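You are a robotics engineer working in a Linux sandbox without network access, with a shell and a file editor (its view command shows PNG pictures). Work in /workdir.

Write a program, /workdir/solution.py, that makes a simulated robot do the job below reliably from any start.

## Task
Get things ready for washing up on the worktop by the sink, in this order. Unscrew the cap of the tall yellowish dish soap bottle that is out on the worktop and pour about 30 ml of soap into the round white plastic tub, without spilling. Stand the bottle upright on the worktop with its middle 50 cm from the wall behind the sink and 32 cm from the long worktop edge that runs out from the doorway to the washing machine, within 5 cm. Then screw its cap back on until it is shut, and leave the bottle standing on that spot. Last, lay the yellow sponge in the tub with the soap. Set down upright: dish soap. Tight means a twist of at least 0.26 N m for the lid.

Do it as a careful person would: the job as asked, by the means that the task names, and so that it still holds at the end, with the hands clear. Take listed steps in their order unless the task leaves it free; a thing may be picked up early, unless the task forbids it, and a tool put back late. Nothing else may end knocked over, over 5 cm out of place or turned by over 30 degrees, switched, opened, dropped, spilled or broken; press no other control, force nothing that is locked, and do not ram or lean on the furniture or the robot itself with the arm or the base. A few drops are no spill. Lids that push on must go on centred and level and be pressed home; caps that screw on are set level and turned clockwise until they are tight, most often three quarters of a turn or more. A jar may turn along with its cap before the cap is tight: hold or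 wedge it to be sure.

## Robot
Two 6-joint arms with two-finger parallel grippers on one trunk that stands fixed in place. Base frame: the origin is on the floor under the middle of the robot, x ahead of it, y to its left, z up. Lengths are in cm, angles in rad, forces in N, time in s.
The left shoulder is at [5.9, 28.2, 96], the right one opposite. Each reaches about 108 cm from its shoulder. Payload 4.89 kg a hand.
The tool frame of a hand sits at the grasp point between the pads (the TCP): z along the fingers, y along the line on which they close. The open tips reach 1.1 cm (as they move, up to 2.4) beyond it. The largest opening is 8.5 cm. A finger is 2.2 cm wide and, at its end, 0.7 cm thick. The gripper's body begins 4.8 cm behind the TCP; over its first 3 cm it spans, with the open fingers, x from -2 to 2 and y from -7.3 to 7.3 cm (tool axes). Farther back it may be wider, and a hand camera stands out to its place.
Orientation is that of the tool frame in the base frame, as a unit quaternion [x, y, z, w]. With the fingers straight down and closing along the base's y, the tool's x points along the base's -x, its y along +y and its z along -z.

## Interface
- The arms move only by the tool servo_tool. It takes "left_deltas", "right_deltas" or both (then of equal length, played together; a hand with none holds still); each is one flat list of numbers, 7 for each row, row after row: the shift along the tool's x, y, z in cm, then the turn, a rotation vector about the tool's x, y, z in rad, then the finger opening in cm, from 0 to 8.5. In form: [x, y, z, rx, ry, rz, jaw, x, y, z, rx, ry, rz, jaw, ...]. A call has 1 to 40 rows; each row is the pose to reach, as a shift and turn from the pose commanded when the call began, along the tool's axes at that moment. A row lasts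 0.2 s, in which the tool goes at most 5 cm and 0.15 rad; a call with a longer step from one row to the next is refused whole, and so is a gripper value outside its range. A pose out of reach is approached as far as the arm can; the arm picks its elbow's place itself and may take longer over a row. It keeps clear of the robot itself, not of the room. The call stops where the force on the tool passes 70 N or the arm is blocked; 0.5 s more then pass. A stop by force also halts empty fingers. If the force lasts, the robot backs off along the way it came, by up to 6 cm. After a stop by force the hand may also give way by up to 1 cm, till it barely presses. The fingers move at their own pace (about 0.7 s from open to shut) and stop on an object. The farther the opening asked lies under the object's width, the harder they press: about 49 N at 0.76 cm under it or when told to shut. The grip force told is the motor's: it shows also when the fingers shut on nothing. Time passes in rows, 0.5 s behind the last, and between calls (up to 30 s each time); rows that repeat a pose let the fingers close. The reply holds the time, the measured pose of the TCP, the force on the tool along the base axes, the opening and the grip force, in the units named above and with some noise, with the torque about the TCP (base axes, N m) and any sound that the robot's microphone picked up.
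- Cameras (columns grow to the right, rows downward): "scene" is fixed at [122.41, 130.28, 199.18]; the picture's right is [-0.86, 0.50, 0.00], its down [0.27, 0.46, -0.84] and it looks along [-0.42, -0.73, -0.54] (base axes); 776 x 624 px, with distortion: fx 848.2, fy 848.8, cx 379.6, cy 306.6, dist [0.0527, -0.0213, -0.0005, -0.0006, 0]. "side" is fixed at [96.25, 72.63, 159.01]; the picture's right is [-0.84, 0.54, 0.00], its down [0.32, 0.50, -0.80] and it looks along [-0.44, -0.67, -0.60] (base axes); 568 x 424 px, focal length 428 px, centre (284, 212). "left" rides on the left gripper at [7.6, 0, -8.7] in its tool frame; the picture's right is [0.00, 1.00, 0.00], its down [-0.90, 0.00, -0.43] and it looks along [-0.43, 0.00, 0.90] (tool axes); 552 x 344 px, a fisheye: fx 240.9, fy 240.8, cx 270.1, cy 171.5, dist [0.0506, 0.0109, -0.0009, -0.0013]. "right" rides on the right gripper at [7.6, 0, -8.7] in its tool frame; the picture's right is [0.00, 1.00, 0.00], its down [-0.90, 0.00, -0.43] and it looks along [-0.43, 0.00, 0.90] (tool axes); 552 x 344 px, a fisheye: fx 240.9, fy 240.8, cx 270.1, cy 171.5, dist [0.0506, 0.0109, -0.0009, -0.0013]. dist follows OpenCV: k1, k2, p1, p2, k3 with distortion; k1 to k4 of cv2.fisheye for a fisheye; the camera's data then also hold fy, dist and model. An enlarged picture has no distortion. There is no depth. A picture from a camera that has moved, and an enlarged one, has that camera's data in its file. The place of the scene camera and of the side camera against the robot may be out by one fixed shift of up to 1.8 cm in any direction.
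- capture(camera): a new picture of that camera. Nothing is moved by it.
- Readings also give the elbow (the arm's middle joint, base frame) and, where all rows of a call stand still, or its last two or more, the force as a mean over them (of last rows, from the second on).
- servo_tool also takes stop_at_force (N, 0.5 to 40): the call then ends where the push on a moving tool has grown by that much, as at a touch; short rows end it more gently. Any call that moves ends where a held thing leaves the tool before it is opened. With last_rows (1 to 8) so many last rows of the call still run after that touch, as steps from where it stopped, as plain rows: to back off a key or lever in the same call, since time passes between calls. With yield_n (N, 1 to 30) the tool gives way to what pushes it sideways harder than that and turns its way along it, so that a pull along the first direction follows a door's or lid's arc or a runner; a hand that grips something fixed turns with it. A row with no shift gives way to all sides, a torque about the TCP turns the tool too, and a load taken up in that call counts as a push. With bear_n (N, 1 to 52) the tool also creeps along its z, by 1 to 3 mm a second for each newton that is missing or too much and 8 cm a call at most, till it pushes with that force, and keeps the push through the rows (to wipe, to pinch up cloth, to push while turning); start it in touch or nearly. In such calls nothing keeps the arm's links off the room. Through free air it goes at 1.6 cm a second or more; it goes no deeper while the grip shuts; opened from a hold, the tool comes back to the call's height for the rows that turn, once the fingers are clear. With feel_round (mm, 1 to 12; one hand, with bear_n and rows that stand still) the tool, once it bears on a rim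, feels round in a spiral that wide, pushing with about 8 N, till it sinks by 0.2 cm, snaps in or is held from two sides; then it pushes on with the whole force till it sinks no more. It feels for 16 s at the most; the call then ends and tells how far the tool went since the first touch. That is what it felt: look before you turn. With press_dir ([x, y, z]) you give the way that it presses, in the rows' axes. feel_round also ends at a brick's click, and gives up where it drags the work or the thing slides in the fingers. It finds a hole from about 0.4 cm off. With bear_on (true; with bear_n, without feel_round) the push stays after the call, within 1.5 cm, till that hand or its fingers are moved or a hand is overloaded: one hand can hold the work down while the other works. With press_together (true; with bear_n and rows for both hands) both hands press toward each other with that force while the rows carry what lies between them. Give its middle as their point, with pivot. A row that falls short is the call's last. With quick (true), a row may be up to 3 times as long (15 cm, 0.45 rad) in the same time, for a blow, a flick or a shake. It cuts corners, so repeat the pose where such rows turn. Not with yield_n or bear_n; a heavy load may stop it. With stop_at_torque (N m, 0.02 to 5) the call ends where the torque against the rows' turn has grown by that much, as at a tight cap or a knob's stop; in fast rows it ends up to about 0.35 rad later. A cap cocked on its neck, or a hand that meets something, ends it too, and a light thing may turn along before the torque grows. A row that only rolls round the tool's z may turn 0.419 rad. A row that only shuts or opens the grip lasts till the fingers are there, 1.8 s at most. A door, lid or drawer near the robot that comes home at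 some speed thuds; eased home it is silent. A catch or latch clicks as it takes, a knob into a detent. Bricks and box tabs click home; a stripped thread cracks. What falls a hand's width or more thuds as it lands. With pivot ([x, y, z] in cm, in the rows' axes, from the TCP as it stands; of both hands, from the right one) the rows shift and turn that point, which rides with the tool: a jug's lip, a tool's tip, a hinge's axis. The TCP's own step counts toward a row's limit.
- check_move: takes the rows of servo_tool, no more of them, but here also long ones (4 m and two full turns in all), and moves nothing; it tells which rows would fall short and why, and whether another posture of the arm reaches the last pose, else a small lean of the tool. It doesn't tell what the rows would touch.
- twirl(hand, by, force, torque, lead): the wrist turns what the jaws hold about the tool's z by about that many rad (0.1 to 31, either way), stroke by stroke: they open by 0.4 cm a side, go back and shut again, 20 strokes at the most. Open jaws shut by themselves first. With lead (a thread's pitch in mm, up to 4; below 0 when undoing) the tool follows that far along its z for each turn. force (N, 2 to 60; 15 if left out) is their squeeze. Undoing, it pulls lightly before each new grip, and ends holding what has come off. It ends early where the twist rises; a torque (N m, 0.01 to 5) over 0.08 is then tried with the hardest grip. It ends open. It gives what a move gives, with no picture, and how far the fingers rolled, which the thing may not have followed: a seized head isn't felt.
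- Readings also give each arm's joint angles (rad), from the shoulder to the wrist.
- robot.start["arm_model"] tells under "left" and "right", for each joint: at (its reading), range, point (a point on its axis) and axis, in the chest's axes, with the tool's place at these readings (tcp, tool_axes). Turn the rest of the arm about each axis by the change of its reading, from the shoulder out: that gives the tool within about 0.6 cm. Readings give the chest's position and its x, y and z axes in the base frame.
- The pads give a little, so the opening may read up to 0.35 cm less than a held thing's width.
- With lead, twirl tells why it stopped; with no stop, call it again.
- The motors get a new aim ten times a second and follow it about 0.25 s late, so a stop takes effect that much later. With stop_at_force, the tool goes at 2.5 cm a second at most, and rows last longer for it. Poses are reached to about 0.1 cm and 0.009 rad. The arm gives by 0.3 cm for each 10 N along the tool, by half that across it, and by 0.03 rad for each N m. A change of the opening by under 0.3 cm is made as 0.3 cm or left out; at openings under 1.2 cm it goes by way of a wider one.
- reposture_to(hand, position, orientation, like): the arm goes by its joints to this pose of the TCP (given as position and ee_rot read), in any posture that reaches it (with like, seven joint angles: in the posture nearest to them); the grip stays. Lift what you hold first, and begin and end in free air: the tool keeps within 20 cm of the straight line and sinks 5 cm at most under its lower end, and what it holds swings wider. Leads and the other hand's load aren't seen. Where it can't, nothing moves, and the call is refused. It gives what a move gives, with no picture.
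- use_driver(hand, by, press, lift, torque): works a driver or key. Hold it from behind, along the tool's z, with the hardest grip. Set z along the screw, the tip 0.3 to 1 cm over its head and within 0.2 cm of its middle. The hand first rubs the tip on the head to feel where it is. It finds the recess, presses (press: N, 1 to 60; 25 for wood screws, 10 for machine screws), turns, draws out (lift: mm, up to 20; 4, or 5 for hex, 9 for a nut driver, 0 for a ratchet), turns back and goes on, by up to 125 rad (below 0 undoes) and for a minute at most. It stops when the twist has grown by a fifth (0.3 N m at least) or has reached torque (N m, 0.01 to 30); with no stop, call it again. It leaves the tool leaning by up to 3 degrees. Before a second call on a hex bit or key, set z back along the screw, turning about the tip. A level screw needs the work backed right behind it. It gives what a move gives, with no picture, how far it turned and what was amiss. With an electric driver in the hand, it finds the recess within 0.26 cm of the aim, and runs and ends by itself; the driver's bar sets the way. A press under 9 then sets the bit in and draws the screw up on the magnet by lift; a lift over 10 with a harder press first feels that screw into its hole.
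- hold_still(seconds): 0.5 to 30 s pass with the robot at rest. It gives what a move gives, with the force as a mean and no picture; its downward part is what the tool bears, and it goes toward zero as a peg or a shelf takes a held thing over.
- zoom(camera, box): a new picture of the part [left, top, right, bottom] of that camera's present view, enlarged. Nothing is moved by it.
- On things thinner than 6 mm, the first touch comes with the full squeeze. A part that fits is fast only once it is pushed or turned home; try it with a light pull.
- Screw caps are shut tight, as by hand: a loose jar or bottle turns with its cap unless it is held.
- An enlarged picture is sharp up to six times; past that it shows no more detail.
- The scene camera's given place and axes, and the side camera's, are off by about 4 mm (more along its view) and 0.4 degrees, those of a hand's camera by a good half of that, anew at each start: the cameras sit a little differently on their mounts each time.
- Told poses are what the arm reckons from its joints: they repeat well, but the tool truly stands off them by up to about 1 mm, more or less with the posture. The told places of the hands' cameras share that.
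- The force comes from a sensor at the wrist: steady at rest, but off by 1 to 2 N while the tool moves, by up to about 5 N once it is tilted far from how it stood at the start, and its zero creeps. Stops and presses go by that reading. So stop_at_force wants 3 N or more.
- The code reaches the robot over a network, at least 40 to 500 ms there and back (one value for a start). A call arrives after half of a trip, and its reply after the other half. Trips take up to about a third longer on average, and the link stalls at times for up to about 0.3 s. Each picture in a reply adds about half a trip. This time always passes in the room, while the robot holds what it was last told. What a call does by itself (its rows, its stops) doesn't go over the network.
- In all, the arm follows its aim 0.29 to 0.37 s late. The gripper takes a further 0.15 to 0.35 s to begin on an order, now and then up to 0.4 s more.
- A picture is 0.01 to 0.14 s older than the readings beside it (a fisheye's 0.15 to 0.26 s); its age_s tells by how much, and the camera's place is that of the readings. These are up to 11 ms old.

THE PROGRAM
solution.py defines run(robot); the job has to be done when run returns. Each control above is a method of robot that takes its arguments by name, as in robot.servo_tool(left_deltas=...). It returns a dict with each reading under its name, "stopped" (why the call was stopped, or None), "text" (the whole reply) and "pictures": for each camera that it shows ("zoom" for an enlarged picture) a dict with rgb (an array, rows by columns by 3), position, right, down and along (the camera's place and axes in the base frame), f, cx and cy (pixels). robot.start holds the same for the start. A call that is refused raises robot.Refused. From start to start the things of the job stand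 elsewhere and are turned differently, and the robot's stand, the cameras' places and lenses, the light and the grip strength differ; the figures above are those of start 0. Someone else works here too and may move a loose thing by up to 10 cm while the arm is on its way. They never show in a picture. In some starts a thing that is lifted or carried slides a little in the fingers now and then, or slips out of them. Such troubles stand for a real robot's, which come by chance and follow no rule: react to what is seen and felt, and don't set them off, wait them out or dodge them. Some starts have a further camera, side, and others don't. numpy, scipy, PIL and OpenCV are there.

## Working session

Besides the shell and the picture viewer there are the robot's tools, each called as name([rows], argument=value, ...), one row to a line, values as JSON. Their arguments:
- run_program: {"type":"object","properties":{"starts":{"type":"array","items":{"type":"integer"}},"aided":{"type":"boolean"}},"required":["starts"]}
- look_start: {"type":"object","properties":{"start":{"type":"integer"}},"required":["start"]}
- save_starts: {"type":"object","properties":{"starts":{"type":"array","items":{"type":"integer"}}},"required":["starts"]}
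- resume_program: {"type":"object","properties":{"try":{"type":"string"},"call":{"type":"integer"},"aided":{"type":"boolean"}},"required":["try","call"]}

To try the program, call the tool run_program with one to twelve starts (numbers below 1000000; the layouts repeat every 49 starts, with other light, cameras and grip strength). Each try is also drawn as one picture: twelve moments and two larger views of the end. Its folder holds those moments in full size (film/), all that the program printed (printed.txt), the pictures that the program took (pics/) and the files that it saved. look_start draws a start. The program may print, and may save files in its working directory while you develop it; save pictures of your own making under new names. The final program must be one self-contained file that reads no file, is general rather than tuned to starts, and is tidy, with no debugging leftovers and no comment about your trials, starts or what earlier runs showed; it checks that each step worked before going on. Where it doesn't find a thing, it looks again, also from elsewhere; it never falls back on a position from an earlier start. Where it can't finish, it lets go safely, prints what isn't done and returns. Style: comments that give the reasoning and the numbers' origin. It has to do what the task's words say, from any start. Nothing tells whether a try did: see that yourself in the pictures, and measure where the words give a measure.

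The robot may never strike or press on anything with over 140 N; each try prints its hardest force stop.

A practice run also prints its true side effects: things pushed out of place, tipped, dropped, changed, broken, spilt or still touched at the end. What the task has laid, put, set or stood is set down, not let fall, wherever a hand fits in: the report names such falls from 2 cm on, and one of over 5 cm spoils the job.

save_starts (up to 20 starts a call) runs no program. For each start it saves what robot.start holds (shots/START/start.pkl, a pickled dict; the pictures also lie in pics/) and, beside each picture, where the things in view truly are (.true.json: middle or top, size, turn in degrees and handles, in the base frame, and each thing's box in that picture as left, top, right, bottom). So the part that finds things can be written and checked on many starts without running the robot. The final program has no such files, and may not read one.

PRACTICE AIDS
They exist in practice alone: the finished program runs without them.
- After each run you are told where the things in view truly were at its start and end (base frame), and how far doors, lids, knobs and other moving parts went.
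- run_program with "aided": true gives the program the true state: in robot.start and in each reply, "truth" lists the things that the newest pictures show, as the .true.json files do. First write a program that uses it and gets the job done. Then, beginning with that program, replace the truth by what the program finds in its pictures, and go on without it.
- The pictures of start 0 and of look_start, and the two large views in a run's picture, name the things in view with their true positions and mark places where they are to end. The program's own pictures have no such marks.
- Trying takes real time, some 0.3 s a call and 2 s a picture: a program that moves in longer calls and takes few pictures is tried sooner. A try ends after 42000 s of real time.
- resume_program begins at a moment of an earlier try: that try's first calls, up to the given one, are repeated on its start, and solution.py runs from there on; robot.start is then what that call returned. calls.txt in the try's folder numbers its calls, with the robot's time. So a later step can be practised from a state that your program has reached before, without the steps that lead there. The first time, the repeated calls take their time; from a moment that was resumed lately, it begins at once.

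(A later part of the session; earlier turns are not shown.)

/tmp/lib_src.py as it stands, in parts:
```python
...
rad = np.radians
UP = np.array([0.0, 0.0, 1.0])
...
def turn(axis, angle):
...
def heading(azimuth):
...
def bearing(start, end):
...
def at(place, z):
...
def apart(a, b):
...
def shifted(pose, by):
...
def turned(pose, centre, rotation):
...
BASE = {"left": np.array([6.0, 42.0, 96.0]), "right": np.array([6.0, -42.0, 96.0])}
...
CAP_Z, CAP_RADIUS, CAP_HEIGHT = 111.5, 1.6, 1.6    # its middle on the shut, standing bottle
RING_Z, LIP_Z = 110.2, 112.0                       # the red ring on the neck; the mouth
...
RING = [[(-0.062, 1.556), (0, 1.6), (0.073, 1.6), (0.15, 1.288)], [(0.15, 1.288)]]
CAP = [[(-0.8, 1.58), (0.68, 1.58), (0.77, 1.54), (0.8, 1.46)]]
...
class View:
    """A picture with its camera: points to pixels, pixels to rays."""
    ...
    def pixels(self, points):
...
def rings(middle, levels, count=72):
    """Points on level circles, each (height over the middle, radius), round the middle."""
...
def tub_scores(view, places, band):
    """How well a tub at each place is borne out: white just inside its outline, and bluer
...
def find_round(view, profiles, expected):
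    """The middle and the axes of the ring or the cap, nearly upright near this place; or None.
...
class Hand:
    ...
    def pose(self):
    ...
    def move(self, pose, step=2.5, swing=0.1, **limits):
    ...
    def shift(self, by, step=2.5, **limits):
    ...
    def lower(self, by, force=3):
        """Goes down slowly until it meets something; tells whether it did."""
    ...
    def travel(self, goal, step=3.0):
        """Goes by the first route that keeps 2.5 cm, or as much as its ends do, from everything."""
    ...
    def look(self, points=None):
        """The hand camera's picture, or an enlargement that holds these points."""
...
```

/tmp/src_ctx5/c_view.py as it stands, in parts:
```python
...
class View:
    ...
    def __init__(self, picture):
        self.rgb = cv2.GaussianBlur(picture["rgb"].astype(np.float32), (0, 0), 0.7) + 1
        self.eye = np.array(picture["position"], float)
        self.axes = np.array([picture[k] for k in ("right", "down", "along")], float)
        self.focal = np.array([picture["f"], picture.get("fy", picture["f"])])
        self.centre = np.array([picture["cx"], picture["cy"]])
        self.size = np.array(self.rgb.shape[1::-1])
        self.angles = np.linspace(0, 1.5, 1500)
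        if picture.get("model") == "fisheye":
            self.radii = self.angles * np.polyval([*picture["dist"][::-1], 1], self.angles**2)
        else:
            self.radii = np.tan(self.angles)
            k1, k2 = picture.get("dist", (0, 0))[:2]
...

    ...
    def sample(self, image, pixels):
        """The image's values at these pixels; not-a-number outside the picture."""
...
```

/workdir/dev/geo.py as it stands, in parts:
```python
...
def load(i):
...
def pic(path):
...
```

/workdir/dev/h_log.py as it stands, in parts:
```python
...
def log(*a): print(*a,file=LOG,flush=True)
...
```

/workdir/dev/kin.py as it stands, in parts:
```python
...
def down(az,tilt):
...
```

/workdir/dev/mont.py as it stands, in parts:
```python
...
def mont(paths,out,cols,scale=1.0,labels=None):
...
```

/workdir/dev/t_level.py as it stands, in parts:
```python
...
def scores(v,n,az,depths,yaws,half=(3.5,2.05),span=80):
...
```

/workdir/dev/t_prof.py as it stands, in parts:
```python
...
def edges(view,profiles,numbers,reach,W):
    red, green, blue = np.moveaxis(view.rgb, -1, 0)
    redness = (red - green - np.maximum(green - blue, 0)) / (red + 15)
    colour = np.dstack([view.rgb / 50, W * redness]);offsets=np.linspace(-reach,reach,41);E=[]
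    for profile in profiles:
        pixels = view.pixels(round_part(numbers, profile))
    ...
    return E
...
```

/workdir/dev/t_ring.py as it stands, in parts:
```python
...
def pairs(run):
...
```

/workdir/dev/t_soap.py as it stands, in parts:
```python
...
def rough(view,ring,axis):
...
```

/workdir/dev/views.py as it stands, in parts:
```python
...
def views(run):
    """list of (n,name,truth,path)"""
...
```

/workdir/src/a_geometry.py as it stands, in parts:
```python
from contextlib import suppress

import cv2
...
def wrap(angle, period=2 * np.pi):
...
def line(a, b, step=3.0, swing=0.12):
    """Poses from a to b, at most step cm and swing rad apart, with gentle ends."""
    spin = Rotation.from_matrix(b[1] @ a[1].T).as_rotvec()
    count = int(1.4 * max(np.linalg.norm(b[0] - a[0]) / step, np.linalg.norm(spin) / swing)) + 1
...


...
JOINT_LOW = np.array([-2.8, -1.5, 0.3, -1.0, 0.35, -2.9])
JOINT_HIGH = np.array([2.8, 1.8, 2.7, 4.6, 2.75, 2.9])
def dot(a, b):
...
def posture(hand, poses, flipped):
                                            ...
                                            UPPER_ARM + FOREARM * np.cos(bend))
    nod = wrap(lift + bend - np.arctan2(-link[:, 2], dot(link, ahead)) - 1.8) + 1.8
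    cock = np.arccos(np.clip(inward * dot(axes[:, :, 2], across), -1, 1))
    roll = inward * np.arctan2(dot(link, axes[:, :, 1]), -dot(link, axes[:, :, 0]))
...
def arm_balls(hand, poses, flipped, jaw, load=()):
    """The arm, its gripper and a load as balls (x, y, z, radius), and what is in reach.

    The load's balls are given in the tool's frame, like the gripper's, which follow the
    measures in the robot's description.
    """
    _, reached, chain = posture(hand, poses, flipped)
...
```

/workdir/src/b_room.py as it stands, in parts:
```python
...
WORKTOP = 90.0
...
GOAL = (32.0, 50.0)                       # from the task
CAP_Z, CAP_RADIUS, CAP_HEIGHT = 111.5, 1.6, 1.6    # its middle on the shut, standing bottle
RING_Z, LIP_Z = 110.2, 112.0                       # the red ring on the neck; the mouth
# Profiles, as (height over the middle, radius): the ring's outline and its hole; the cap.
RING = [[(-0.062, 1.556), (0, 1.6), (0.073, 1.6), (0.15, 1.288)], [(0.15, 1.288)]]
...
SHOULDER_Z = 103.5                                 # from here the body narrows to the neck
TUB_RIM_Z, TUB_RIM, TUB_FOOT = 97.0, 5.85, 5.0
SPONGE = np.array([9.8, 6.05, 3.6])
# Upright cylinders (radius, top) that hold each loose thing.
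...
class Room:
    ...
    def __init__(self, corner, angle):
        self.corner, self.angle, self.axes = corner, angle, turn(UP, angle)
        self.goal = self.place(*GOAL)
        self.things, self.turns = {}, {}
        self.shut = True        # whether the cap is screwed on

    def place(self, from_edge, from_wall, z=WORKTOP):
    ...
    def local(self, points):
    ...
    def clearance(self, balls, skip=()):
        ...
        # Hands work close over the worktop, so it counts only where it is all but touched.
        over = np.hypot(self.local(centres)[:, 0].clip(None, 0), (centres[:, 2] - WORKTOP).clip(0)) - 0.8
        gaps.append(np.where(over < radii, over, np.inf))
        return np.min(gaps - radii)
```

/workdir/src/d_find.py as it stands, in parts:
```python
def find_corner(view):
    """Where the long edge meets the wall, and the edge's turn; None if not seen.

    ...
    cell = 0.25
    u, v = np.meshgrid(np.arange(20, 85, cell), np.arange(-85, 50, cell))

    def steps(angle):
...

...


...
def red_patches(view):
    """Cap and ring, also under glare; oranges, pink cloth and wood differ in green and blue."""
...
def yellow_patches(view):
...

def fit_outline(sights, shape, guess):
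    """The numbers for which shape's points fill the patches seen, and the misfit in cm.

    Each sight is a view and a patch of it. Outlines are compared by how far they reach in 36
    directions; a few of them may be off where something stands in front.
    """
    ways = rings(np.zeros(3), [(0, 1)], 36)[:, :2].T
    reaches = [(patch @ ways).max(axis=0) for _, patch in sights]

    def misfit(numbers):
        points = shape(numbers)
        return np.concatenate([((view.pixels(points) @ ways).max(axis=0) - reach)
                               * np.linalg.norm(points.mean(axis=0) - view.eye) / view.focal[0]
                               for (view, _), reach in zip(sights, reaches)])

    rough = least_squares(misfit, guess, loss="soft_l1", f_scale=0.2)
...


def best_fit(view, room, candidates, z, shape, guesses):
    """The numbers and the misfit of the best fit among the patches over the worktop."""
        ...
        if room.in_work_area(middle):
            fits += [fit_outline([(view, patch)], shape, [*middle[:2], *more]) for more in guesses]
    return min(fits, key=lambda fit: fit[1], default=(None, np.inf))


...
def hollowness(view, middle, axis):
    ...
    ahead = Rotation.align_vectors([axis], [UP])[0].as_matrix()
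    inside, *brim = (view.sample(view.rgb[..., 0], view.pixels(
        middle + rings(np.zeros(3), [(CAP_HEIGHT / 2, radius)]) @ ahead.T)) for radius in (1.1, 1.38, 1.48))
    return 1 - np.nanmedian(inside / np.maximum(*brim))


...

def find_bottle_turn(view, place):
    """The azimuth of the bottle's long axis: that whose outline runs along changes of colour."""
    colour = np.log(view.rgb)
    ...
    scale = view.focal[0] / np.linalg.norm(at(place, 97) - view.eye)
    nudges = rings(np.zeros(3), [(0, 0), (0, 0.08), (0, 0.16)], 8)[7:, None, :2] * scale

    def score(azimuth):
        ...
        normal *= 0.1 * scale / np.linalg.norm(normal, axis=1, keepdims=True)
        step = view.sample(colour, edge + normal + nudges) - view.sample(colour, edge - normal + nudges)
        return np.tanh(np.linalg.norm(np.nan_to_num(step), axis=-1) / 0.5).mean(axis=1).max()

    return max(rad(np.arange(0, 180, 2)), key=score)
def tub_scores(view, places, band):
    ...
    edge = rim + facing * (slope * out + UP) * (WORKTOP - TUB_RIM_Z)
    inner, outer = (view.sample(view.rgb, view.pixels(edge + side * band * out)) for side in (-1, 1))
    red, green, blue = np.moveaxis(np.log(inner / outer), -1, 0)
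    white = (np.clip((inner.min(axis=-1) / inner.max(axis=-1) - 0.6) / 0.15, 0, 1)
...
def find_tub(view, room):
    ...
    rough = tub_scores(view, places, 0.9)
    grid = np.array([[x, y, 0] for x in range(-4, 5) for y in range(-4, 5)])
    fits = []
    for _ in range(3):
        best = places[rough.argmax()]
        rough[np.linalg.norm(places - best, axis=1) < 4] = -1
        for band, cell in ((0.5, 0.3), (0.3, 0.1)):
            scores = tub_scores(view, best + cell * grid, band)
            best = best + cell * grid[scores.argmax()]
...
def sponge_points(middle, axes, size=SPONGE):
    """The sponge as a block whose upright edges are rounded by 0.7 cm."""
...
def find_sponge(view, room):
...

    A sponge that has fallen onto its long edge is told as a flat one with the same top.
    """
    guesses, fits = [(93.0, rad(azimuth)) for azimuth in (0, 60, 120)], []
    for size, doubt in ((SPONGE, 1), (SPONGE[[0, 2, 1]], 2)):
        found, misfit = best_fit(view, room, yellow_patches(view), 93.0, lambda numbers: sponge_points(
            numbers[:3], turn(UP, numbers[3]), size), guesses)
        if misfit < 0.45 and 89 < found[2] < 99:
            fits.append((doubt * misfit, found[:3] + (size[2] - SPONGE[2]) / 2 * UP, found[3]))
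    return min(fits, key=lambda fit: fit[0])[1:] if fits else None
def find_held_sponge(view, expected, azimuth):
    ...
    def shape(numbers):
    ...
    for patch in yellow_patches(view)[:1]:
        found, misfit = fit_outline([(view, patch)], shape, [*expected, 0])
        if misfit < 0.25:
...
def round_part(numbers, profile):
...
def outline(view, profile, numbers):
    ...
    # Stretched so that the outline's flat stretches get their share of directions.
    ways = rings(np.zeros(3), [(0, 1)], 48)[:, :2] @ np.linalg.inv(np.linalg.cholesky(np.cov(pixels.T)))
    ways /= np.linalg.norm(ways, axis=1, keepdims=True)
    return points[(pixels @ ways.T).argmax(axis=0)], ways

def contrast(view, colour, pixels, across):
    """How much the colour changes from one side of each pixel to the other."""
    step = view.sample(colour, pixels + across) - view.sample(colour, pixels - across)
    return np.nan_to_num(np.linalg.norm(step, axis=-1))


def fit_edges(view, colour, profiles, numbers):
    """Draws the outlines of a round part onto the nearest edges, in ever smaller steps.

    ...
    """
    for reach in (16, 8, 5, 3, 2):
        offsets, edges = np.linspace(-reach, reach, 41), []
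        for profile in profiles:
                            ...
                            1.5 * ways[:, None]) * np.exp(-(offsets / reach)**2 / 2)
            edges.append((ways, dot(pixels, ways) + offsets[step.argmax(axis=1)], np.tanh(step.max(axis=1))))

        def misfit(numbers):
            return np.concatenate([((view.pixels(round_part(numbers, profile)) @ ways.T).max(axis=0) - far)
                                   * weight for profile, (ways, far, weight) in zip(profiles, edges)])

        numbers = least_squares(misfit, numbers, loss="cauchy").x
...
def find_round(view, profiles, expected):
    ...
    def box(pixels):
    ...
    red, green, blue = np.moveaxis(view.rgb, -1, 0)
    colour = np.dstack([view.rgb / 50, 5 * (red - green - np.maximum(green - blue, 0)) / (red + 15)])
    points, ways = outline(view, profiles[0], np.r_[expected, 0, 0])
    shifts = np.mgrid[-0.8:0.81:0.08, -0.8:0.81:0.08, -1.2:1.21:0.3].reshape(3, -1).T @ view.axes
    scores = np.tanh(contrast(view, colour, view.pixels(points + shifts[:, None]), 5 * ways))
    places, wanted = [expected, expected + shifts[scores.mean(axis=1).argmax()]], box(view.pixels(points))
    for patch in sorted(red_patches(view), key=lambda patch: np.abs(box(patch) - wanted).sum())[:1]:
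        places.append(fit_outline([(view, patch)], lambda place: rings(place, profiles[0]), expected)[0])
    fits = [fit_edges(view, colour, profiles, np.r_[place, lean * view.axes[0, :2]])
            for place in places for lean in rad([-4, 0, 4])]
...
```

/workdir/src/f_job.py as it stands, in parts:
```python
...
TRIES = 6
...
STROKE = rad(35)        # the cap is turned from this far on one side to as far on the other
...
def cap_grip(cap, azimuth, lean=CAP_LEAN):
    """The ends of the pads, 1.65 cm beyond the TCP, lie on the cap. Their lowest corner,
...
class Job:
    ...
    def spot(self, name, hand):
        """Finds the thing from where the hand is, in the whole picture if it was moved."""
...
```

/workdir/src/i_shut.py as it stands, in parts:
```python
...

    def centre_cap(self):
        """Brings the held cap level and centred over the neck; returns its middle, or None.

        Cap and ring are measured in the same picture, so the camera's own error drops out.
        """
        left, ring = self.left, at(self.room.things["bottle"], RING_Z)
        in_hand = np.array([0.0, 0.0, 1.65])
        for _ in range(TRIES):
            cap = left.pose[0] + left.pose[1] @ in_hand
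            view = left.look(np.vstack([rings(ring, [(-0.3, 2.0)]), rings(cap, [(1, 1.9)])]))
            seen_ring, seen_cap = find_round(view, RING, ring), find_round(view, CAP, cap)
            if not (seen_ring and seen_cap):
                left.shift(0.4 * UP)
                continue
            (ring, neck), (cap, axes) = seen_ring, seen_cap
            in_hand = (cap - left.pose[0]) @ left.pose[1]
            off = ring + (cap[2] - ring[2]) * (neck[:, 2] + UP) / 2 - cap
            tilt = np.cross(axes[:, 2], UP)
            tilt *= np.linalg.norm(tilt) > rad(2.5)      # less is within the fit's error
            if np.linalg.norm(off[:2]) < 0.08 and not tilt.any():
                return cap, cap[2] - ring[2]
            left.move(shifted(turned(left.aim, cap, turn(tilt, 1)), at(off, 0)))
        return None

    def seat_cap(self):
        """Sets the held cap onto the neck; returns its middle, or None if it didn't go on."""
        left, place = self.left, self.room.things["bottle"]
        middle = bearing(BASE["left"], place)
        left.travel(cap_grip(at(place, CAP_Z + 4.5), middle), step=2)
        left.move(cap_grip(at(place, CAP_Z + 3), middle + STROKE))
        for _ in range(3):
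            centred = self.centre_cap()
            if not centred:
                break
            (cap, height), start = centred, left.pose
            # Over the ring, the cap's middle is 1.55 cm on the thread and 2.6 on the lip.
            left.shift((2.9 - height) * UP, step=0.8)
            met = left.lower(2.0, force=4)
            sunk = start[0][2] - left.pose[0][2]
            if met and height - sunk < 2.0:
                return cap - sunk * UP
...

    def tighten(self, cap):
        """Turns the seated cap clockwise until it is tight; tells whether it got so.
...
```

```bash
cd /workdir; grep -n -B6 -A8 "tub NOT FOUND" runs/034_start172/log.txt | cut -c1-220; echo ------; grep -n -B6 -A8 "tub NOT FOUND" runs/034_start180/log.txt | cut -c1-220; cat dev/views.py dev/mont.py dev/lib.py
```

```text
255-   #153 330.8 |l [86.3, -3.97, 97.54] F[-0.2, 1.5, -0.4] T[-0.21, -0.13, -0.12] w6.71 g0.0 
256-   #154 332.3 |l [86.31, -3.97, 97.53] F[0.1, 1.4, -0.4] T[-0.19, -0.1, -0.11] w7.53 g0.1 
257-   #155 334.6 |l [86.29, -3.96, 102.46] F[-0.3, 1.6, 0.0] T[-0.22, -0.14, -0.14] w7.53 g0.0 
258-#155 335s put_sponge -> None
259-   #156 336.3 |l [86.29, -3.96, 102.46] F[-0.5, 1.8, -0.1] T[-0.24, -0.16, -0.17] w2.03 g0.0 
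260-   #157 337.5 |l [86.69, -3.78, 105.77] F[-0.7, 1.5, -0.3] T[-0.2, -0.19, -0.18] w2.03 g0.0 
261:   #158 note tub NOT FOUND
262:   #159 note tub NOT FOUND
263-   #160 343.4 |l [55.99, 18.37, 132.41] F[-0.1, 0.8, -0.3] T[-0.12, -0.09, -0.04] w2.03 g0.0 
264-   #161 note tub err [-0.58  0.45  3.5 ] [86.92 -3.25 97.  ] [0. 0. 1.]
265-   #162 note tub err [-0.38  0.13  3.5 ] [87.12 -3.57 97.  ] [0. 0. 1.]
266-#162 343s search -> None
267-   #163 349.4 |l [86.35, -3.85, 105.8] F[-0.2, 1.5, 0.2] T[-0.23, -0.1, -0.1] w2.03 g0.0 
268-   #164 note tub err [-0.18  0.13  3.5 ] [87.32 -3.57 97.  ] [0. 0. 1.]
269-#164 349s hover -> None
270-#164 349s hover_over_tub -> None
------
11-   #9 note sponge err [ 0.02 -0.02  0.49] [ 65.02 -28.52  93.49] 1.57
12-#9 18s search -> None
13-#9 18s survey -> None
14-   #10 24.7 |l [58.08, 52.71, 118.83] F[0.8, -0.4, -0.6] T[0.06, 0.04, 0.03] w6.53 g0.0 
15-   #11 note bottle err [ 0.33  0.07 10.5 ] [ 60.63  52.77 111.5 ] 0.56
16-#11 25s hover -> None
17:   #12 note tub NOT FOUND
18:   #13 note tub NOT FOUND
19-#13 25s plan_carry -> (np.float64(-0.04467236742037935), np.float64(0.2510164395888758), array([ 56.95,  42.6 , 111.5 ]))
20-   #14 28.0 |l [58.01, 52.84, 118.65] F[0.4, -0.6, -0.5] T[0.08, 0.02, 0.03] w6.53 g0.0 
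21-   #15 note bottle err [ 0.3   0.01 10.5 ] [ 60.6   52.71 111.5 ] 0.56
22-#15 28s hover -> None
23-   #16 31.6 |l [60.04, 52.76, 113.08] F[-0.2, -0.2, -0.5] T[0.01, -0.07, 0.02] w6.53 g0.1 
24-   #17 note bottle err [ 0.38  0.   10.5 ] [ 60.68  52.7  111.5 ] 0.59
25-   #18 33.0 |l [60.15, 52.71, 113.01] F[0.1, -0.4, -0.9] T[0.04, -0.05, 0.03] w6.53 g0.0 
26-   #19 34.9 |l [60.13, 52.71, 113.02] F[-0.2, -0.8, -0.7] T[0.08, -0.07, 0.04] w3.14 g42.6 
import pickle, glob, numpy as np
from geo import pic
def views(run):
    """list of (n,name,truth,path)"""
    V=pickle.load(open(f'/workdir/runs/{run}/views.pkl','rb'))
    F=sorted(f for f in glob.glob(f'/workdir/runs/{run}/pics/*.png') if not f.split('/')[-1].startswith('000_'))
    if len(F)-len(V) in (1,2): F=F[len(F)-len(V):]
    assert len(V)==len(F),(len(V),len(F))
    return [(*v,f) for v,f in zip(V,F)]
import sys
from PIL import Image, ImageDraw
def mont(paths,out,cols,scale=1.0,labels=None):
    ims=[Image.open(p).convert('RGB') if isinstance(p,str) else Image.fromarray(p) for p in paths]
    w=max(i.width for i in ims);h=max(i.height for i in ims)
    w=int(w*scale);h=int(h*scale)
    rows=(len(ims)+cols-1)//cols
    M=Image.new('RGB',(w*cols,h*rows))
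    for k,i in enumerate(ims):
        i=i.resize((int(i.width*scale),int(i.height*scale)),Image.LANCZOS)
        ImageDraw.Draw(i).text((4,4),str(labels[k]) if labels else (paths[k][-40:] if isinstance(paths[k],str) else str(k)),fill=(255,0,255))
        M.paste(i,((k%cols)*w,(k//cols)*h))
    M.save(out)
if __name__=='__main__':
    mont(sys.argv[4:],sys.argv[1],int(sys.argv[2]),float(sys.argv[3]))
"""loads the parts of the program into one namespace"""
import glob, sys
sys.path.insert(0,'/workdir/dev')
_src='\n\n'.join(open(f).read().rstrip('\n')+'\n' for f in sorted(glob.glob('/workdir/src/?_*.py')))
open('/tmp/lib_src.py','w').write(_src)
exec(compile(_src,'/tmp/lib_src.py','exec'))
np.set_printoptions(precision=2,suppress=True,linewidth=170)
```

```bash
cd /workdir; cat > /tmp/a.py <<'E'
import sys; sys.path.insert(0,'/workdir/dev')
from views import views; from mont import mont
a=[v for v in views('034_start172') if v[0] in (158,159)]+[v for v in views('034_start180') if v[0] in (12,13)]
mont([v[3] for v in a],'/tmp/m.png',2,0.9,[str(v[:2]) for v in a])
E
python3 /tmp/a.py; cat dev/geo.py | head -40
```

```text
import pickle, json, numpy as np, cv2
def load(i):
    s=pickle.load(open(f'/workdir/shots/{i}/start.pkl','rb'))
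    th={}
    for c in s['pictures']:
        for t in json.load(open(f'/workdir/shots/{i}/pics/000_{c}.true.json'))['things']: th[t['name']]=t
    W=np.array(th['sink side worktop']['top'][:2]); o=np.r_[W-[26,41],0]
    return s,th,o
def K(p): return np.array([[p['f'],0,p['cx']],[0,p.get('fy',p['f']),p['cy']],[0,0,1.]])
def Rm(p): return np.array([p['right'],p['down'],p['along']],float)
def rays(p,uv):
    uv=np.asarray(uv,float).reshape(-1,1,2)
    if p.get('model')=='fisheye': n=cv2.fisheye.undistortPoints(uv,K(p),np.array(p['dist'],float))
    elif 'dist' in p: n=cv2.undistortPoints(uv,K(p),np.array(p['dist'],float))
    else: n=cv2.undistortPoints(uv,K(p),None)
    d=np.c_[n.reshape(-1,2),np.ones(len(uv))]@Rm(p)
    return d/np.linalg.norm(d,axis=1,keepdims=True)
def proj(p,X):
    c=(np.asarray(X,float).reshape(-1,3)-p['position'])@Rm(p).T
    if p.get('model')=='fisheye':
        r=np.hypot(c[:,0],c[:,1]);th=np.arctan2(r,c[:,2]);k=p['dist']
        d=th*(1+k[0]*th**2+k[1]*th**4+k[2]*th**6+k[3]*th**8)/np.maximum(r,1e-9)
        return np.c_[p['cx']+p['f']*d*c[:,0],p['cy']+p['fy']*d*c[:,1]]
    return cv2.projectPoints(c,np.zeros(3),np.zeros(3),K(p),np.array(p.get('dist',[0]*5),float))[0].reshape(-1,2)
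def tri(obs):
    A=np.zeros((3,3));b=np.zeros(3);L=[]
    for i,cam,uv in obs:
        s,th,o=load(i);p=s['pictures'][cam];d=rays(p,uv)[0];M=np.eye(3)-np.outer(d,d);A+=M;b+=M@(p['position']-o);L.append((M,p['position']-o))
    X=np.linalg.solve(A,b)
    return np.round(X,1),[round(float(np.linalg.norm(M@(X-c))),1) for M,c in L]
def onz(i,cam,uv,z):
    s,th,o=load(i);p=s['pictures'][cam];d=rays(p,uv)[0]
    return np.round(p['position']+d*(z-p['position'][2])/d[2]-o,1)
from PIL import Image
def pic(path):
    p=json.load(open(path.replace('.png','.json')));p={k:(np.array(v) if isinstance(v,list) else v) for k,v in p.items()}
    p['rgb']=np.array(Image.open(path).convert('RGB'));return p
def ell(c,a,b,yaw,z,n=90):
    t=np.linspace(0,2*np.pi,n);y=np.radians(yaw)
    return np.c_[c[0]+a*np.cos(t)*np.cos(y)-b*np.sin(t)*np.sin(y),c[1]+a*np.cos(t)*np.sin(y)+b*np.sin(t)*np.cos(y),np.full(n,z)]
```

View /tmp/m.png

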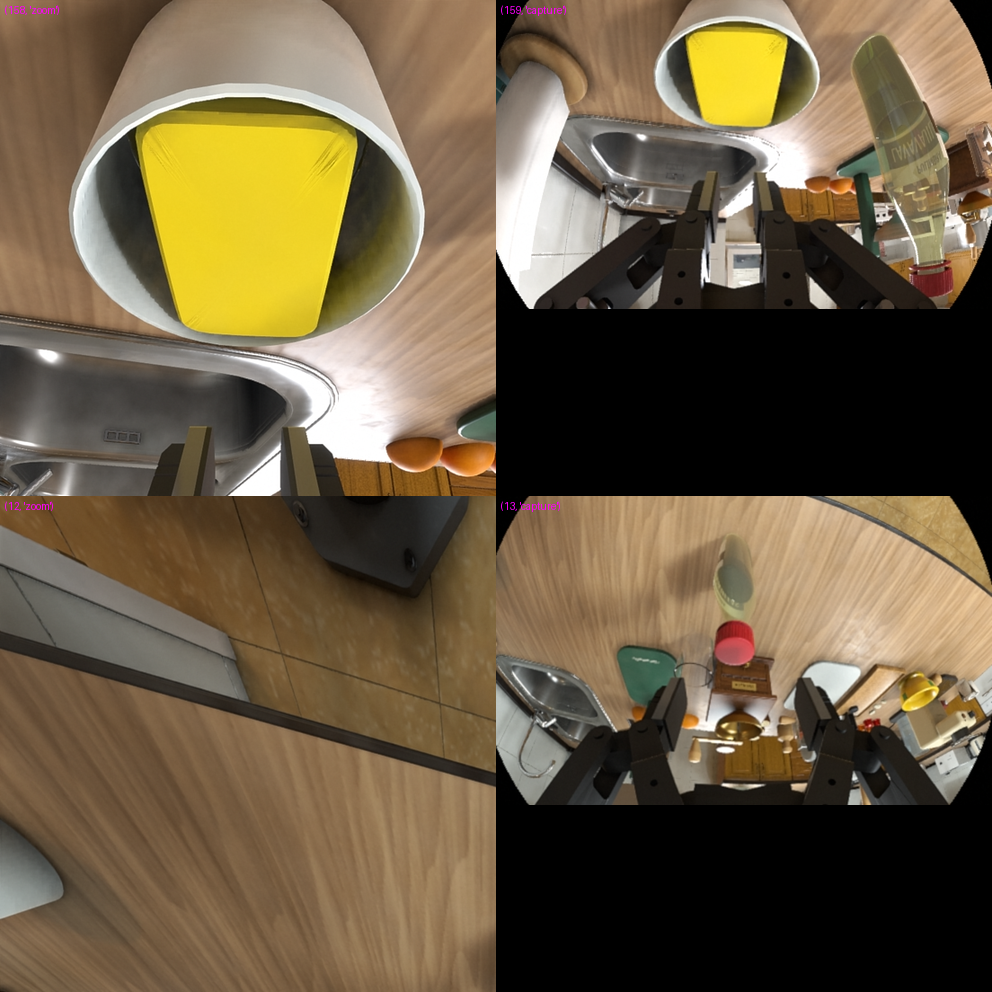

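```bash
cd /workdir; cat > dev/t_tubscore.py <<'E'
import sys,glob,os,re,pickle; sys.path.insert(0,'/workdir/dev')
from lib import *
from views import views; from geo import pic
from multiprocessing import Pool
def one(run):
    L=open(f'/workdir/runs/{run}/log.txt').read()
    ns=[int(n) for n in re.findall(r'#(\d+) note tub',L)]
    out=[]
    for n,name,tr,f in views(run):
        if n in ns and 'food tub' in tr:
            v=View(pic(f));c=at(tr['food tub']['centre'],97)
            grid=np.array([[x,y,0] for x in range(-8,9) for y in range(-8,9)])*.1
            s=tub_scores(v,c+grid,.3);k=s.argmax()
            px=v.pixels(c);inside=np.all((px>0)&(px<v.size))
            if inside: out.append((round(float(s[k]),2),run,n,name,round(float(np.linalg.norm(v.eye-c))),f.split('/')[-1],grid[k][:2]))
    return out
runs=[os.path.basename(d) for d in sorted(glob.glob('/workdir/runs/*')) if os.path.basename(d)[:3] in sys.argv[1:]]
R=sorted(sum(Pool(4).map(one,runs),[]),key=lambda r:r[0])
print(len(R),np.percentile([r[0] for r in R],[1,5,10,25,50]))
for r in R[:25]: print(*r)
E
nproc; time python3 dev/t_tubscore.py 027 028 034
```

```text
2
313 [0.54 0.64 0.73 0.84 0.93]
0.43 028_start110 139 zoom 52 170_zoom.png [-0.2  0. ]
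0.47 028_start110 176 zoom 52 211_zoom.png [-0.2  0. ]
0.52 034_start181 158 zoom 20 194_zoom.png [-0.6  0.2]
0.54 034_start168 154 zoom 17 189_zoom.png [-0.3 -0.5]
0.54 034_start169 154 zoom 15 190_zoom.png [0.7 0.3]
0.56 027_start105 82 capture 19 107_right.png [0.3 0.1]
0.56 034_start172 159 capture 16 193_left.png [-0.3  0.1]
0.57 034_start180 157 zoom 19 191_zoom.png [0.  0.2]
0.57 034_start181 167 zoom 20 204_zoom.png [0.2 0.8]
0.6 027_start105 73 capture 19 096_right.png [0.1 0. ]
0.6 027_start105 155 zoom 19 192_zoom.png [0.2 0.5]
0.61 027_start102 152 zoom 16 187_zoom.png [ 0.  -0.2]
0.63 027_start112 154 zoom 18 189_zoom.png [-0.3 -0.5]
0.63 028_start118 144 zoom 15 177_zoom.png [0.1 0.3]
0.63 034_start172 164 zoom 17 198_zoom.png [-0.2  0.1]
0.63 034_start179 156 zoom 19 191_zoom.png [0.  0.1]
0.64 027_start103 156 zoom 19 190_zoom.png [0.3 0.6]
0.64 034_start172 158 zoom 16 192_zoom.png [-0.3  0.1]
0.64 034_start172 161 capture 62 195_left.png [-0.6  0.4]
0.64 034_start175 158 zoom 19 193_zoom.png [0.4 0.7]
0.66 027_start102 162 zoom 19 198_zoom.png [0.  0.2]
0.66 034_start169 167 capture 65 204_left.png [0. 0.]
0.67 034_start177 148 zoom 16 181_zoom.png [ 0.1 -0.3]
0.67 034_start180 166 zoom 19 201_zoom.png [ 0.2 -0.3]
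0.68 034_start168 163 zoom 17 199_zoom.png [ 0.  -0.1]
real	0m4.976s
user	0m8.389s
sys	0m0.686s
```

```bash
cd /workdir; cp -r src /tmp/src_034; mkdir -p dev/bak; cp -r src dev/bak/src_034; python3 - <<'E'
import re
p='src/i_shut.py';s=open(p).read()
a=s.index('    def centre_cap');b=s.index('    def tighten')
s=s[:a]+'''    def centre_cap(self):
        """Brings the held cap level over the neck; returns its middle and the ring's, or None.

        Both are measured in the same picture, so the camera's own error drops out.
        """
        left, ring = self.left, at(self.room.things["bottle"], RING_Z)
        in_hand = np.array([0.0, 0.0, PADS])
        for _ in range(TRIES):
            cap = left.pose[0] + left.pose[1] @ in_hand
            view = left.look(np.vstack([rings(ring, [(-0.3, 2.0)]), rings(cap, [(1, 1.9)])]))
            seen_ring, seen_cap = find_round(view, RING, ring), find_round(view, CAP, cap)
            if not (seen_ring and seen_cap):
                left.shift(0.4 * UP)
                continue
            (ring, _), (cap, axes) = seen_ring, seen_cap
            in_hand = (cap - left.pose[0]) @ left.pose[1]
            tilt = np.cross(axes[:, 2], UP)
            tilt *= np.linalg.norm(tilt) > rad(2.5)      # less is within the fit's error
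            if apart(cap, ring) < 0.1 and not tilt.any():
                return cap, ring
            left.move(shifted(turned(left.aim, cap, turn(tilt, 1)), at(ring - cap, 0)))
        return None

    def seat_cap(self):
        """Sets the held cap onto the neck; returns its middle, or None if it didn't go on.

        The cap has 0.1 cm of play on the neck. Its place is least sure along the camera's
        view, so where it meets the lip, it is set a little farther off, then a little nearer.
        """
        left, place = self.left, self.room.things["bottle"]
        middle = bearing(BASE["left"], place)
        left.travel(cap_grip(at(place, CAP_Z + 4.5), middle), step=2)
        left.move(cap_grip(at(place, CAP_Z + 3), middle + STROKE))
        for beyond in (0.04, 0.12, -0.04):
            centred = self.centre_cap()
            if not centred:
                break
            (cap, ring), start = centred, left.pose
            # Over the ring, the cap's middle is 1.55 cm on the thread and 2.6 on the lip.
            left.shift(ring + beyond * heading(middle + STROKE) + 2.9 * UP - cap, step=0.8)
            met = left.lower(2.0, force=4)
            cap = cap + left.pose[0] - start[0]
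            if met and cap[2] - ring[2] < 2.0:
                return cap
            left.move(start, step=0.8)
        left.shift(1.5 * UP)
        return None

'''+s[b:]
open(p,'w').write(s)
E
grep -n "1\.65" src/*.py; awk 'length>100{print FILENAME":"FNR": "length}' src/*.py; python3 -m pyflakes --version; python3 -m flake8 --version; python3 -m pycodestyle --version; cat dev/mk.sh; wc -l dev/mock.py; cat dev/summ.py
```

```text
src/f_job.py:24:    """The ends of the pads, 1.65 cm beyond the TCP, lie on the cap. Their lowest corner,
src/f_job.py:26:    pose = backed((cap, from_above(azimuth, lean)), 1.65)
src/f_job.py:201:            things["bottle"] = at(backed(left.pose, -1.65)[0], CAP_Z)
src/g_cap.py:5:        self.left.holds, self.left.load = "cap", [(0, 0, 1.65, 1.8)]
src/b_room.py:71: 105
src/d_find.py:120: 108
src/d_find.py:160: 104
src/d_find.py:174: 101
src/d_find.py:220: 103
src/d_find.py:253: 104
src/d_find.py:276: 109
src/d_find.py:279: 107
src/d_find.py:280: 102
src/d_find.py:296: 101
src/d_find.py:300: 106
src/d_find.py:302: 105
src/f_job.py:199: 103
src/f_job.py:243: 104
src/g_cap.py:23: 106
src/h_pour.py:17: 110
src/h_pour.py:20: 110
src/h_pour.py:196: 101
src/i_shut.py:64: 111
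src/j_sponge.py:9: 114
src/j_sponge.py:13: 101
src/j_sponge.py:15: 105
src/j_sponge.py:67: 101
src/j_sponge.py:79: 104
src/k_end.py:22: 102
src/k_end.py:51: 104
cd /workdir; export OMP_NUM_THREADS=1; python3 dev/mock.py 0 40 2 $@ > /tmp/m0.txt 2>&1 & python3 dev/mock.py 1 40 2 $@ > /tmp/m1.txt 2>&1; wait; sort -n /tmp/m0.txt /tmp/m1.txt
85 dev/mock.py
"""summary of dev runs: python3 dev/summ.py 027"""
import sys,glob,re,os
for d in sorted(glob.glob('/workdir/runs/*')):
    run=os.path.basename(d)
    if not any(run.startswith(a) for a in sys.argv[1:]): continue
    L=open(d+'/log.txt').read()
    soap=[float(x) for x in re.findall(r'find_soap -> ([\d.]+)',L)]
    print('==',run,'ml',[round((s-soap[0])*20.7,1) for s in soap],'seat tries',L.count('centre_cap ->'),'carries',L.count('carry_by_cap ->'),'NF',re.findall(r'#(\d+) note (\w+) NOT',L),'None',re.findall(r'(find_\w+) -> None',L),'tight',re.findall(r'tighten -> (\w+)',L),'settle',re.findall(r'settle_sponge -> (\w+)',L))
    for l in L.split('\n'):
        if '!!' in l or 'take_cap -> False' in l or 'grip_bottle -> False' in l or 'dip -> False' in l or re.search('thud|crack|sound|left the tool',l): print('    ',re.sub(r'\|[lr] .*\[["\']','',l)[:170])
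python3.13: No module named pyflakes
python3.13: No module named flake8
python3.13: No module named pycodestyle
```

```bash
cd /workdir; cat > /tmp/edit.py <<'E'
def sub(f,*pairs):
    p='/workdir/src/'+f;s=open(p).read()
    for a,b in zip(pairs[::2],pairs[1::2]):
        assert s.count(a)==1,(f,s.count(a),a)
        s=s.replace(a,b)
    open(p,'w').write(s)
E
cat > /tmp/e1.py <<'E'
import sys; sys.path.insert(0,'/tmp')
from edit import sub
sub('a_geometry.py',
'from contextlib import suppress\n',
'''"""Gets things ready for washing up: soap and sponge into the tub, the bottle shut on its spot.

1. The worktop's corner, found in a picture, gives the bottle's spot and the fixed obstacles.
2. The right hand holds the bottle from the side, since it would turn along with its cap. The
   left hand unscrews the cap from above and lays it on the worktop.
3. The right hand pours in short dips. The wrist's force sensor creeps too much to weigh 30 ml,
   so the dose is read from the soap's level, which the hand's camera sees through the bottle.
4. The right hand stands the bottle on its spot and holds it while the left screws the cap on,
   up to a measured twist.
5. A hand lays the sponge in the tub and presses it down.

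Things may be moved or slip, so each is looked at again just before it is gripped, and one that
leaves the fingers is looked for and taken anew. Ways through free air are checked against a
model of the arms and the room. Units are cm, rad and N; places are in the base frame.
"""

from contextlib import suppress
''',
'''    """Poses from a to b, at most step cm and swing rad apart, with gentle ends."""
''','''    """Poses from a to b, at most step cm and swing rad apart.

    The steps at the ends are 0.4 shorter than the mean and those in the middle 0.4 longer.
    """
''',
'''    nod = wrap(lift + bend - np.arctan2(-link[:, 2], dot(link, ahead)) - 1.8) + 1.8
''','''    mid_range = (JOINT_LOW[3] + JOINT_HIGH[3]) / 2
    nod = mid_range + wrap(lift + bend - np.arctan2(-link[:, 2], dot(link, ahead)) - mid_range)
''',
'''    """The arm, its gripper and a load as balls (x, y, z, radius), and what is in reach.

    The load's balls are given in the tool's frame, like the gripper's, which follow the
    measures in the robot's description.
''','''    """The arm, its gripper and a load as balls (x, y, z, radius), and what is in reach.

    The links' radii were measured in pictures of the arm. The load's balls are given in the
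    tool's frame, like the gripper's, which follow the measures in the robot's description.
''')
sub('b_room.py',
'''RING_Z, LIP_Z = 110.2, 112.0                       # the red ring on the neck; the mouth
''','''RING_Z = 110.2                                     # the red ring that stays on the neck
''',
'''TUB_RIM_Z, TUB_RIM, TUB_FOOT = 97.0, 5.85, 5.0
''','''TUB_RIM_Z, TUB_RIM, TUB_FOOT = 97.0, 5.85, 5.0     # the rim's height; radii at rim and foot
''',
'''        self.corner, self.angle, self.axes = corner, angle, turn(UP, angle)
        self.goal = self.place(*GOAL)
        self.things, self.turns = {}, {}
''','''        self.corner, self.angle, self.axes = corner, angle, turn(UP, angle)
        self.goal = self.place(*GOAL)
        self.things = {}        # a thing that is being carried is not among them
        self.turns = {}         # an azimuth for bottle and sponge, an axis for cap and tub
''',
'''        over = np.hypot(self.local(centres)[:, 0].clip(None, 0), (centres[:, 2] - WORKTOP).clip(0)) - 0.8
''','''        u, _, z = self.local(centres).T
        over = np.hypot(u.clip(None, 0), (z - WORKTOP).clip(0)) - 0.8
''')
sub('c_view.py',
'''        self.angles = np.linspace(0, 1.5, 1500)
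''','''        # One table for all lenses: the angle off the axis against the radius in the picture.
        self.angles = np.linspace(0, 1.5, 1500)
''')
sub('d_find.py',
'''def find_corner(view):
''','''# ---------------------------------------------------------------- finding things
# Colours are judged by ratios, since brightness and cast differ between cameras. Each limit
# on a colour, a score or a misfit lies between the thing's own values and its look-alikes'.

def find_corner(view):
''',
'''    u, v = np.meshgrid(np.arange(20, 85, cell), np.arange(-85, 50, cell))
''','''    u, v = np.meshgrid(np.arange(20, 85, cell), np.arange(-85, 50, cell))   # the arms' reach
''',
'''    inside, *brim = (view.sample(view.rgb[..., 0], view.pixels(
        middle + rings(np.zeros(3), [(CAP_HEIGHT / 2, radius)]) @ ahead.T)) for radius in (1.1, 1.38, 1.48))
    return 1 - np.nanmedian(inside / np.maximum(*brim))
''','''    circles = [middle + rings(np.zeros(3), [(CAP_HEIGHT / 2, radius)]) @ ahead.T
               for radius in (1.1, 1.38, 1.48)]
    inside, *brim = (view.sample(view.rgb[..., 0], view.pixels(circle)) for circle in circles)
    return 1 - np.nanmedian(inside / np.maximum(*brim))
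''',
'''    nudges = rings(np.zeros(3), [(0, 0), (0, 0.08), (0, 0.16)], 8)[7:, None, :2] * scale
''','''    # The body may stand up to 0.16 cm off the place that the cap gave.
    nudges = rings(np.zeros(3), [(0, 0), (0, 0.08), (0, 0.16)], 8)[7:, None, :2] * scale
''',
'''        step = view.sample(colour, edge + normal + nudges) - view.sample(colour, edge - normal + nudges)
        return np.tanh(np.linalg.norm(np.nan_to_num(step), axis=-1) / 0.5).mean(axis=1).max()
''','''        return np.tanh(contrast(view, colour, edge + nudges, normal) / 0.5).mean(axis=1).max()
''',
'''def contrast(view, colour, pixels, across):
    """How much the colour changes from one side of each pixel to the other."""
    step = view.sample(colour, pixels + across) - view.sample(colour, pixels - across)
    return np.nan_to_num(np.linalg.norm(step, axis=-1))


''','',
'''def find_bottle_turn(view, place):
''','''def contrast(view, colour, pixels, across):
    """How much the colour changes from one side of each pixel to the other."""
    step = view.sample(colour, pixels + across) - view.sample(colour, pixels - across)
    return np.nan_to_num(np.linalg.norm(step, axis=-1))


def find_bottle_turn(view, place):
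''',
'''    inner, outer = (view.sample(view.rgb, view.pixels(edge + side * band * out)) for side in (-1, 1))
''','''    inner, outer = (view.sample(view.rgb, view.pixels(edge + by * out)) for by in (-band, band))
''',
'''    grid = np.array([[x, y, 0] for x in range(-4, 5) for y in range(-4, 5)])
    fits = []
    for _ in range(3):
        best = places[rough.argmax()]
        rough[np.linalg.norm(places - best, axis=1) < 4] = -1
        for band, cell in ((0.5, 0.3), (0.3, 0.1)):
''','''    guesses = [room.things["tub"]] if "tub" in room.things else []
    for _ in range(3):
        guesses.append(places[rough.argmax()])
        rough[np.linalg.norm(places - guesses[-1], axis=1) < 4] = -1
    grid = np.array([[x, y, 0] for x in range(-4, 5) for y in range(-4, 5)])
    fits = []
    for best in guesses:
        for band, cell in ((0.5, 0.3), (0.3, 0.1)):
''',
'''        found, misfit = best_fit(view, room, yellow_patches(view), 93.0, lambda numbers: sponge_points(
            numbers[:3], turn(UP, numbers[3]), size), guesses)
''','''        found, misfit = best_fit(
            view, room, yellow_patches(view), 93.0,
            lambda numbers: sponge_points(numbers[:3], turn(UP, numbers[3]), size), guesses)
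''',
'''    A sponge that has fallen onto its long edge is told as a flat one with the same top.
''','''    Its height is fitted too, as it may lie on its dish or on the worktop. A sponge that has
    fallen onto its long edge is told as a flat one with the same top.
''',
'''    ways = rings(np.zeros(3), [(0, 1)], 48)[:, :2] @ np.linalg.inv(np.linalg.cholesky(np.cov(pixels.T)))
''','''    stretch = np.linalg.inv(np.linalg.cholesky(np.cov(pixels.T)))
    ways = rings(np.zeros(3), [(0, 1)], 48)[:, :2] @ stretch
''',
'''    for reach in (16, 8, 5, 3, 2):
''','''    for reach in (16, 8, 5, 3, 2):      # pixels
''',
'''            edges.append((ways, dot(pixels, ways) + offsets[step.argmax(axis=1)], np.tanh(step.max(axis=1))))

        def misfit(numbers):
            return np.concatenate([((view.pixels(round_part(numbers, profile)) @ ways.T).max(axis=0) - far)
                                   * weight for profile, (ways, far, weight) in zip(profiles, edges)])
''','''            far = dot(pixels, ways) + offsets[step.argmax(axis=1)]
            edges.append((profile, ways, far, np.tanh(step.max(axis=1))))

        def misfit(numbers):
            return np.concatenate([
                weight * ((view.pixels(round_part(numbers, profile)) @ ways.T).max(axis=0) - far)
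                for profile, ways, far, weight in edges])
''',
'''    colour = np.dstack([view.rgb / 50, 5 * (red - green - np.maximum(green - blue, 0)) / (red + 15)])
''','''    redness = (red - green - np.maximum(green - blue, 0)) / (red + 15)
    colour = np.dstack([view.rgb / 50, 5 * redness])
''',
'''    places, wanted = [expected, expected + shifts[scores.mean(axis=1).argmax()]], box(view.pixels(points))
    for patch in sorted(red_patches(view), key=lambda patch: np.abs(box(patch) - wanted).sum())[:1]:
        places.append(fit_outline([(view, patch)], lambda place: rings(place, profiles[0]), expected)[0])
''','''    places = [expected, expected + shifts[scores.mean(axis=1).argmax()]]
    wanted = box(view.pixels(points))
    for patch in sorted(red_patches(view), key=lambda patch: np.abs(box(patch) - wanted).sum())[:1]:
        places.append(fit_outline(view, patch, lambda at: rings(at, profiles[0]), expected)[0])
''',
'''def fit_outline(sights, shape, guess):
    """The numbers for which shape's points fill the patches seen, and the misfit in cm.

    Each sight is a view and a patch of it. Outlines are compared by how far they reach in 36
    directions; a few of them may be off where something stands in front.
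    """
    ways = rings(np.zeros(3), [(0, 1)], 36)[:, :2].T
    reaches = [(patch @ ways).max(axis=0) for _, patch in sights]

    def misfit(numbers):
        points = shape(numbers)
        return np.concatenate([((view.pixels(points) @ ways).max(axis=0) - reach)
                               * np.linalg.norm(points.mean(axis=0) - view.eye) / view.focal[0]
                               for (view, _), reach in zip(sights, reaches)])
''','''def fit_outline(view, patch, shape, guess):
    """The numbers for which shape's points fill the patch, and the misfit in cm.

    Outlines are compared by how far they reach in 36 directions; a few of them may be off
    where something stands in front.
    """
    ways = rings(np.zeros(3), [(0, 1)], 36)[:, :2].T
    reach = (patch @ ways).max(axis=0)

    def misfit(numbers):
        points = shape(numbers)
        return (((view.pixels(points) @ ways).max(axis=0) - reach)
                * np.linalg.norm(points.mean(axis=0) - view.eye) / view.focal[0])
''',
'fit_outline([(view, patch)], shape, [*middle[:2], *more])','fit_outline(view, patch, shape, [*middle[:2], *more])',
'fit_outline([(view, patch)], shape, [*expected, 0])','fit_outline(view, patch, shape, [*expected, 0])',
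'lambda at: rings(at, profiles[0])','lambda xyz: rings(xyz, profiles[0])',
)
E
python3 /tmp/e1.py; grep -n "fit_outline" src/*.py; python3 - <<'E'
import json
for t in json.load(open('/workdir/shots/3/pics/000_scene.true.json'))['things']:
    if 'spong' in t['name'] or 'dish' in t['name'] or 'tray' in t['name']: print(t)
E
```

```text
src/d_find.py:63:def fit_outline(view, patch, shape, guess):
src/d_find.py:88:            fits += [fit_outline(view, patch, shape, [*middle[:2], *more]) for more in guesses]
src/d_find.py:247:        found, misfit = fit_outline(view, patch, shape, [*expected, 0])
src/d_find.py:315:        places.append(fit_outline(view, patch, lambda xyz: rings(xyz, profiles[0]), expected)[0])
{'name': 'dish soap', 'centre': [74.9, 35.1, 101.0], 'size': [7.2, 4.3, 22.0], 'yaw': 78.0, 'tilt': 0, 'foot_top_z': [90.0, 112.0], 'box': [518, 325, 580, 437]}
{'name': 'sponge', 'centre': [65.0, -23.5, 93.0], 'corners': [[62.1, -28.2, 93.8], [67.9, -28.2, 92.2], [67.8, -18.7, 93.8], [62.0, -18.8, 93.8]], 'top_z': 94.9, 'box': [161, 327, 205, 372]}
```

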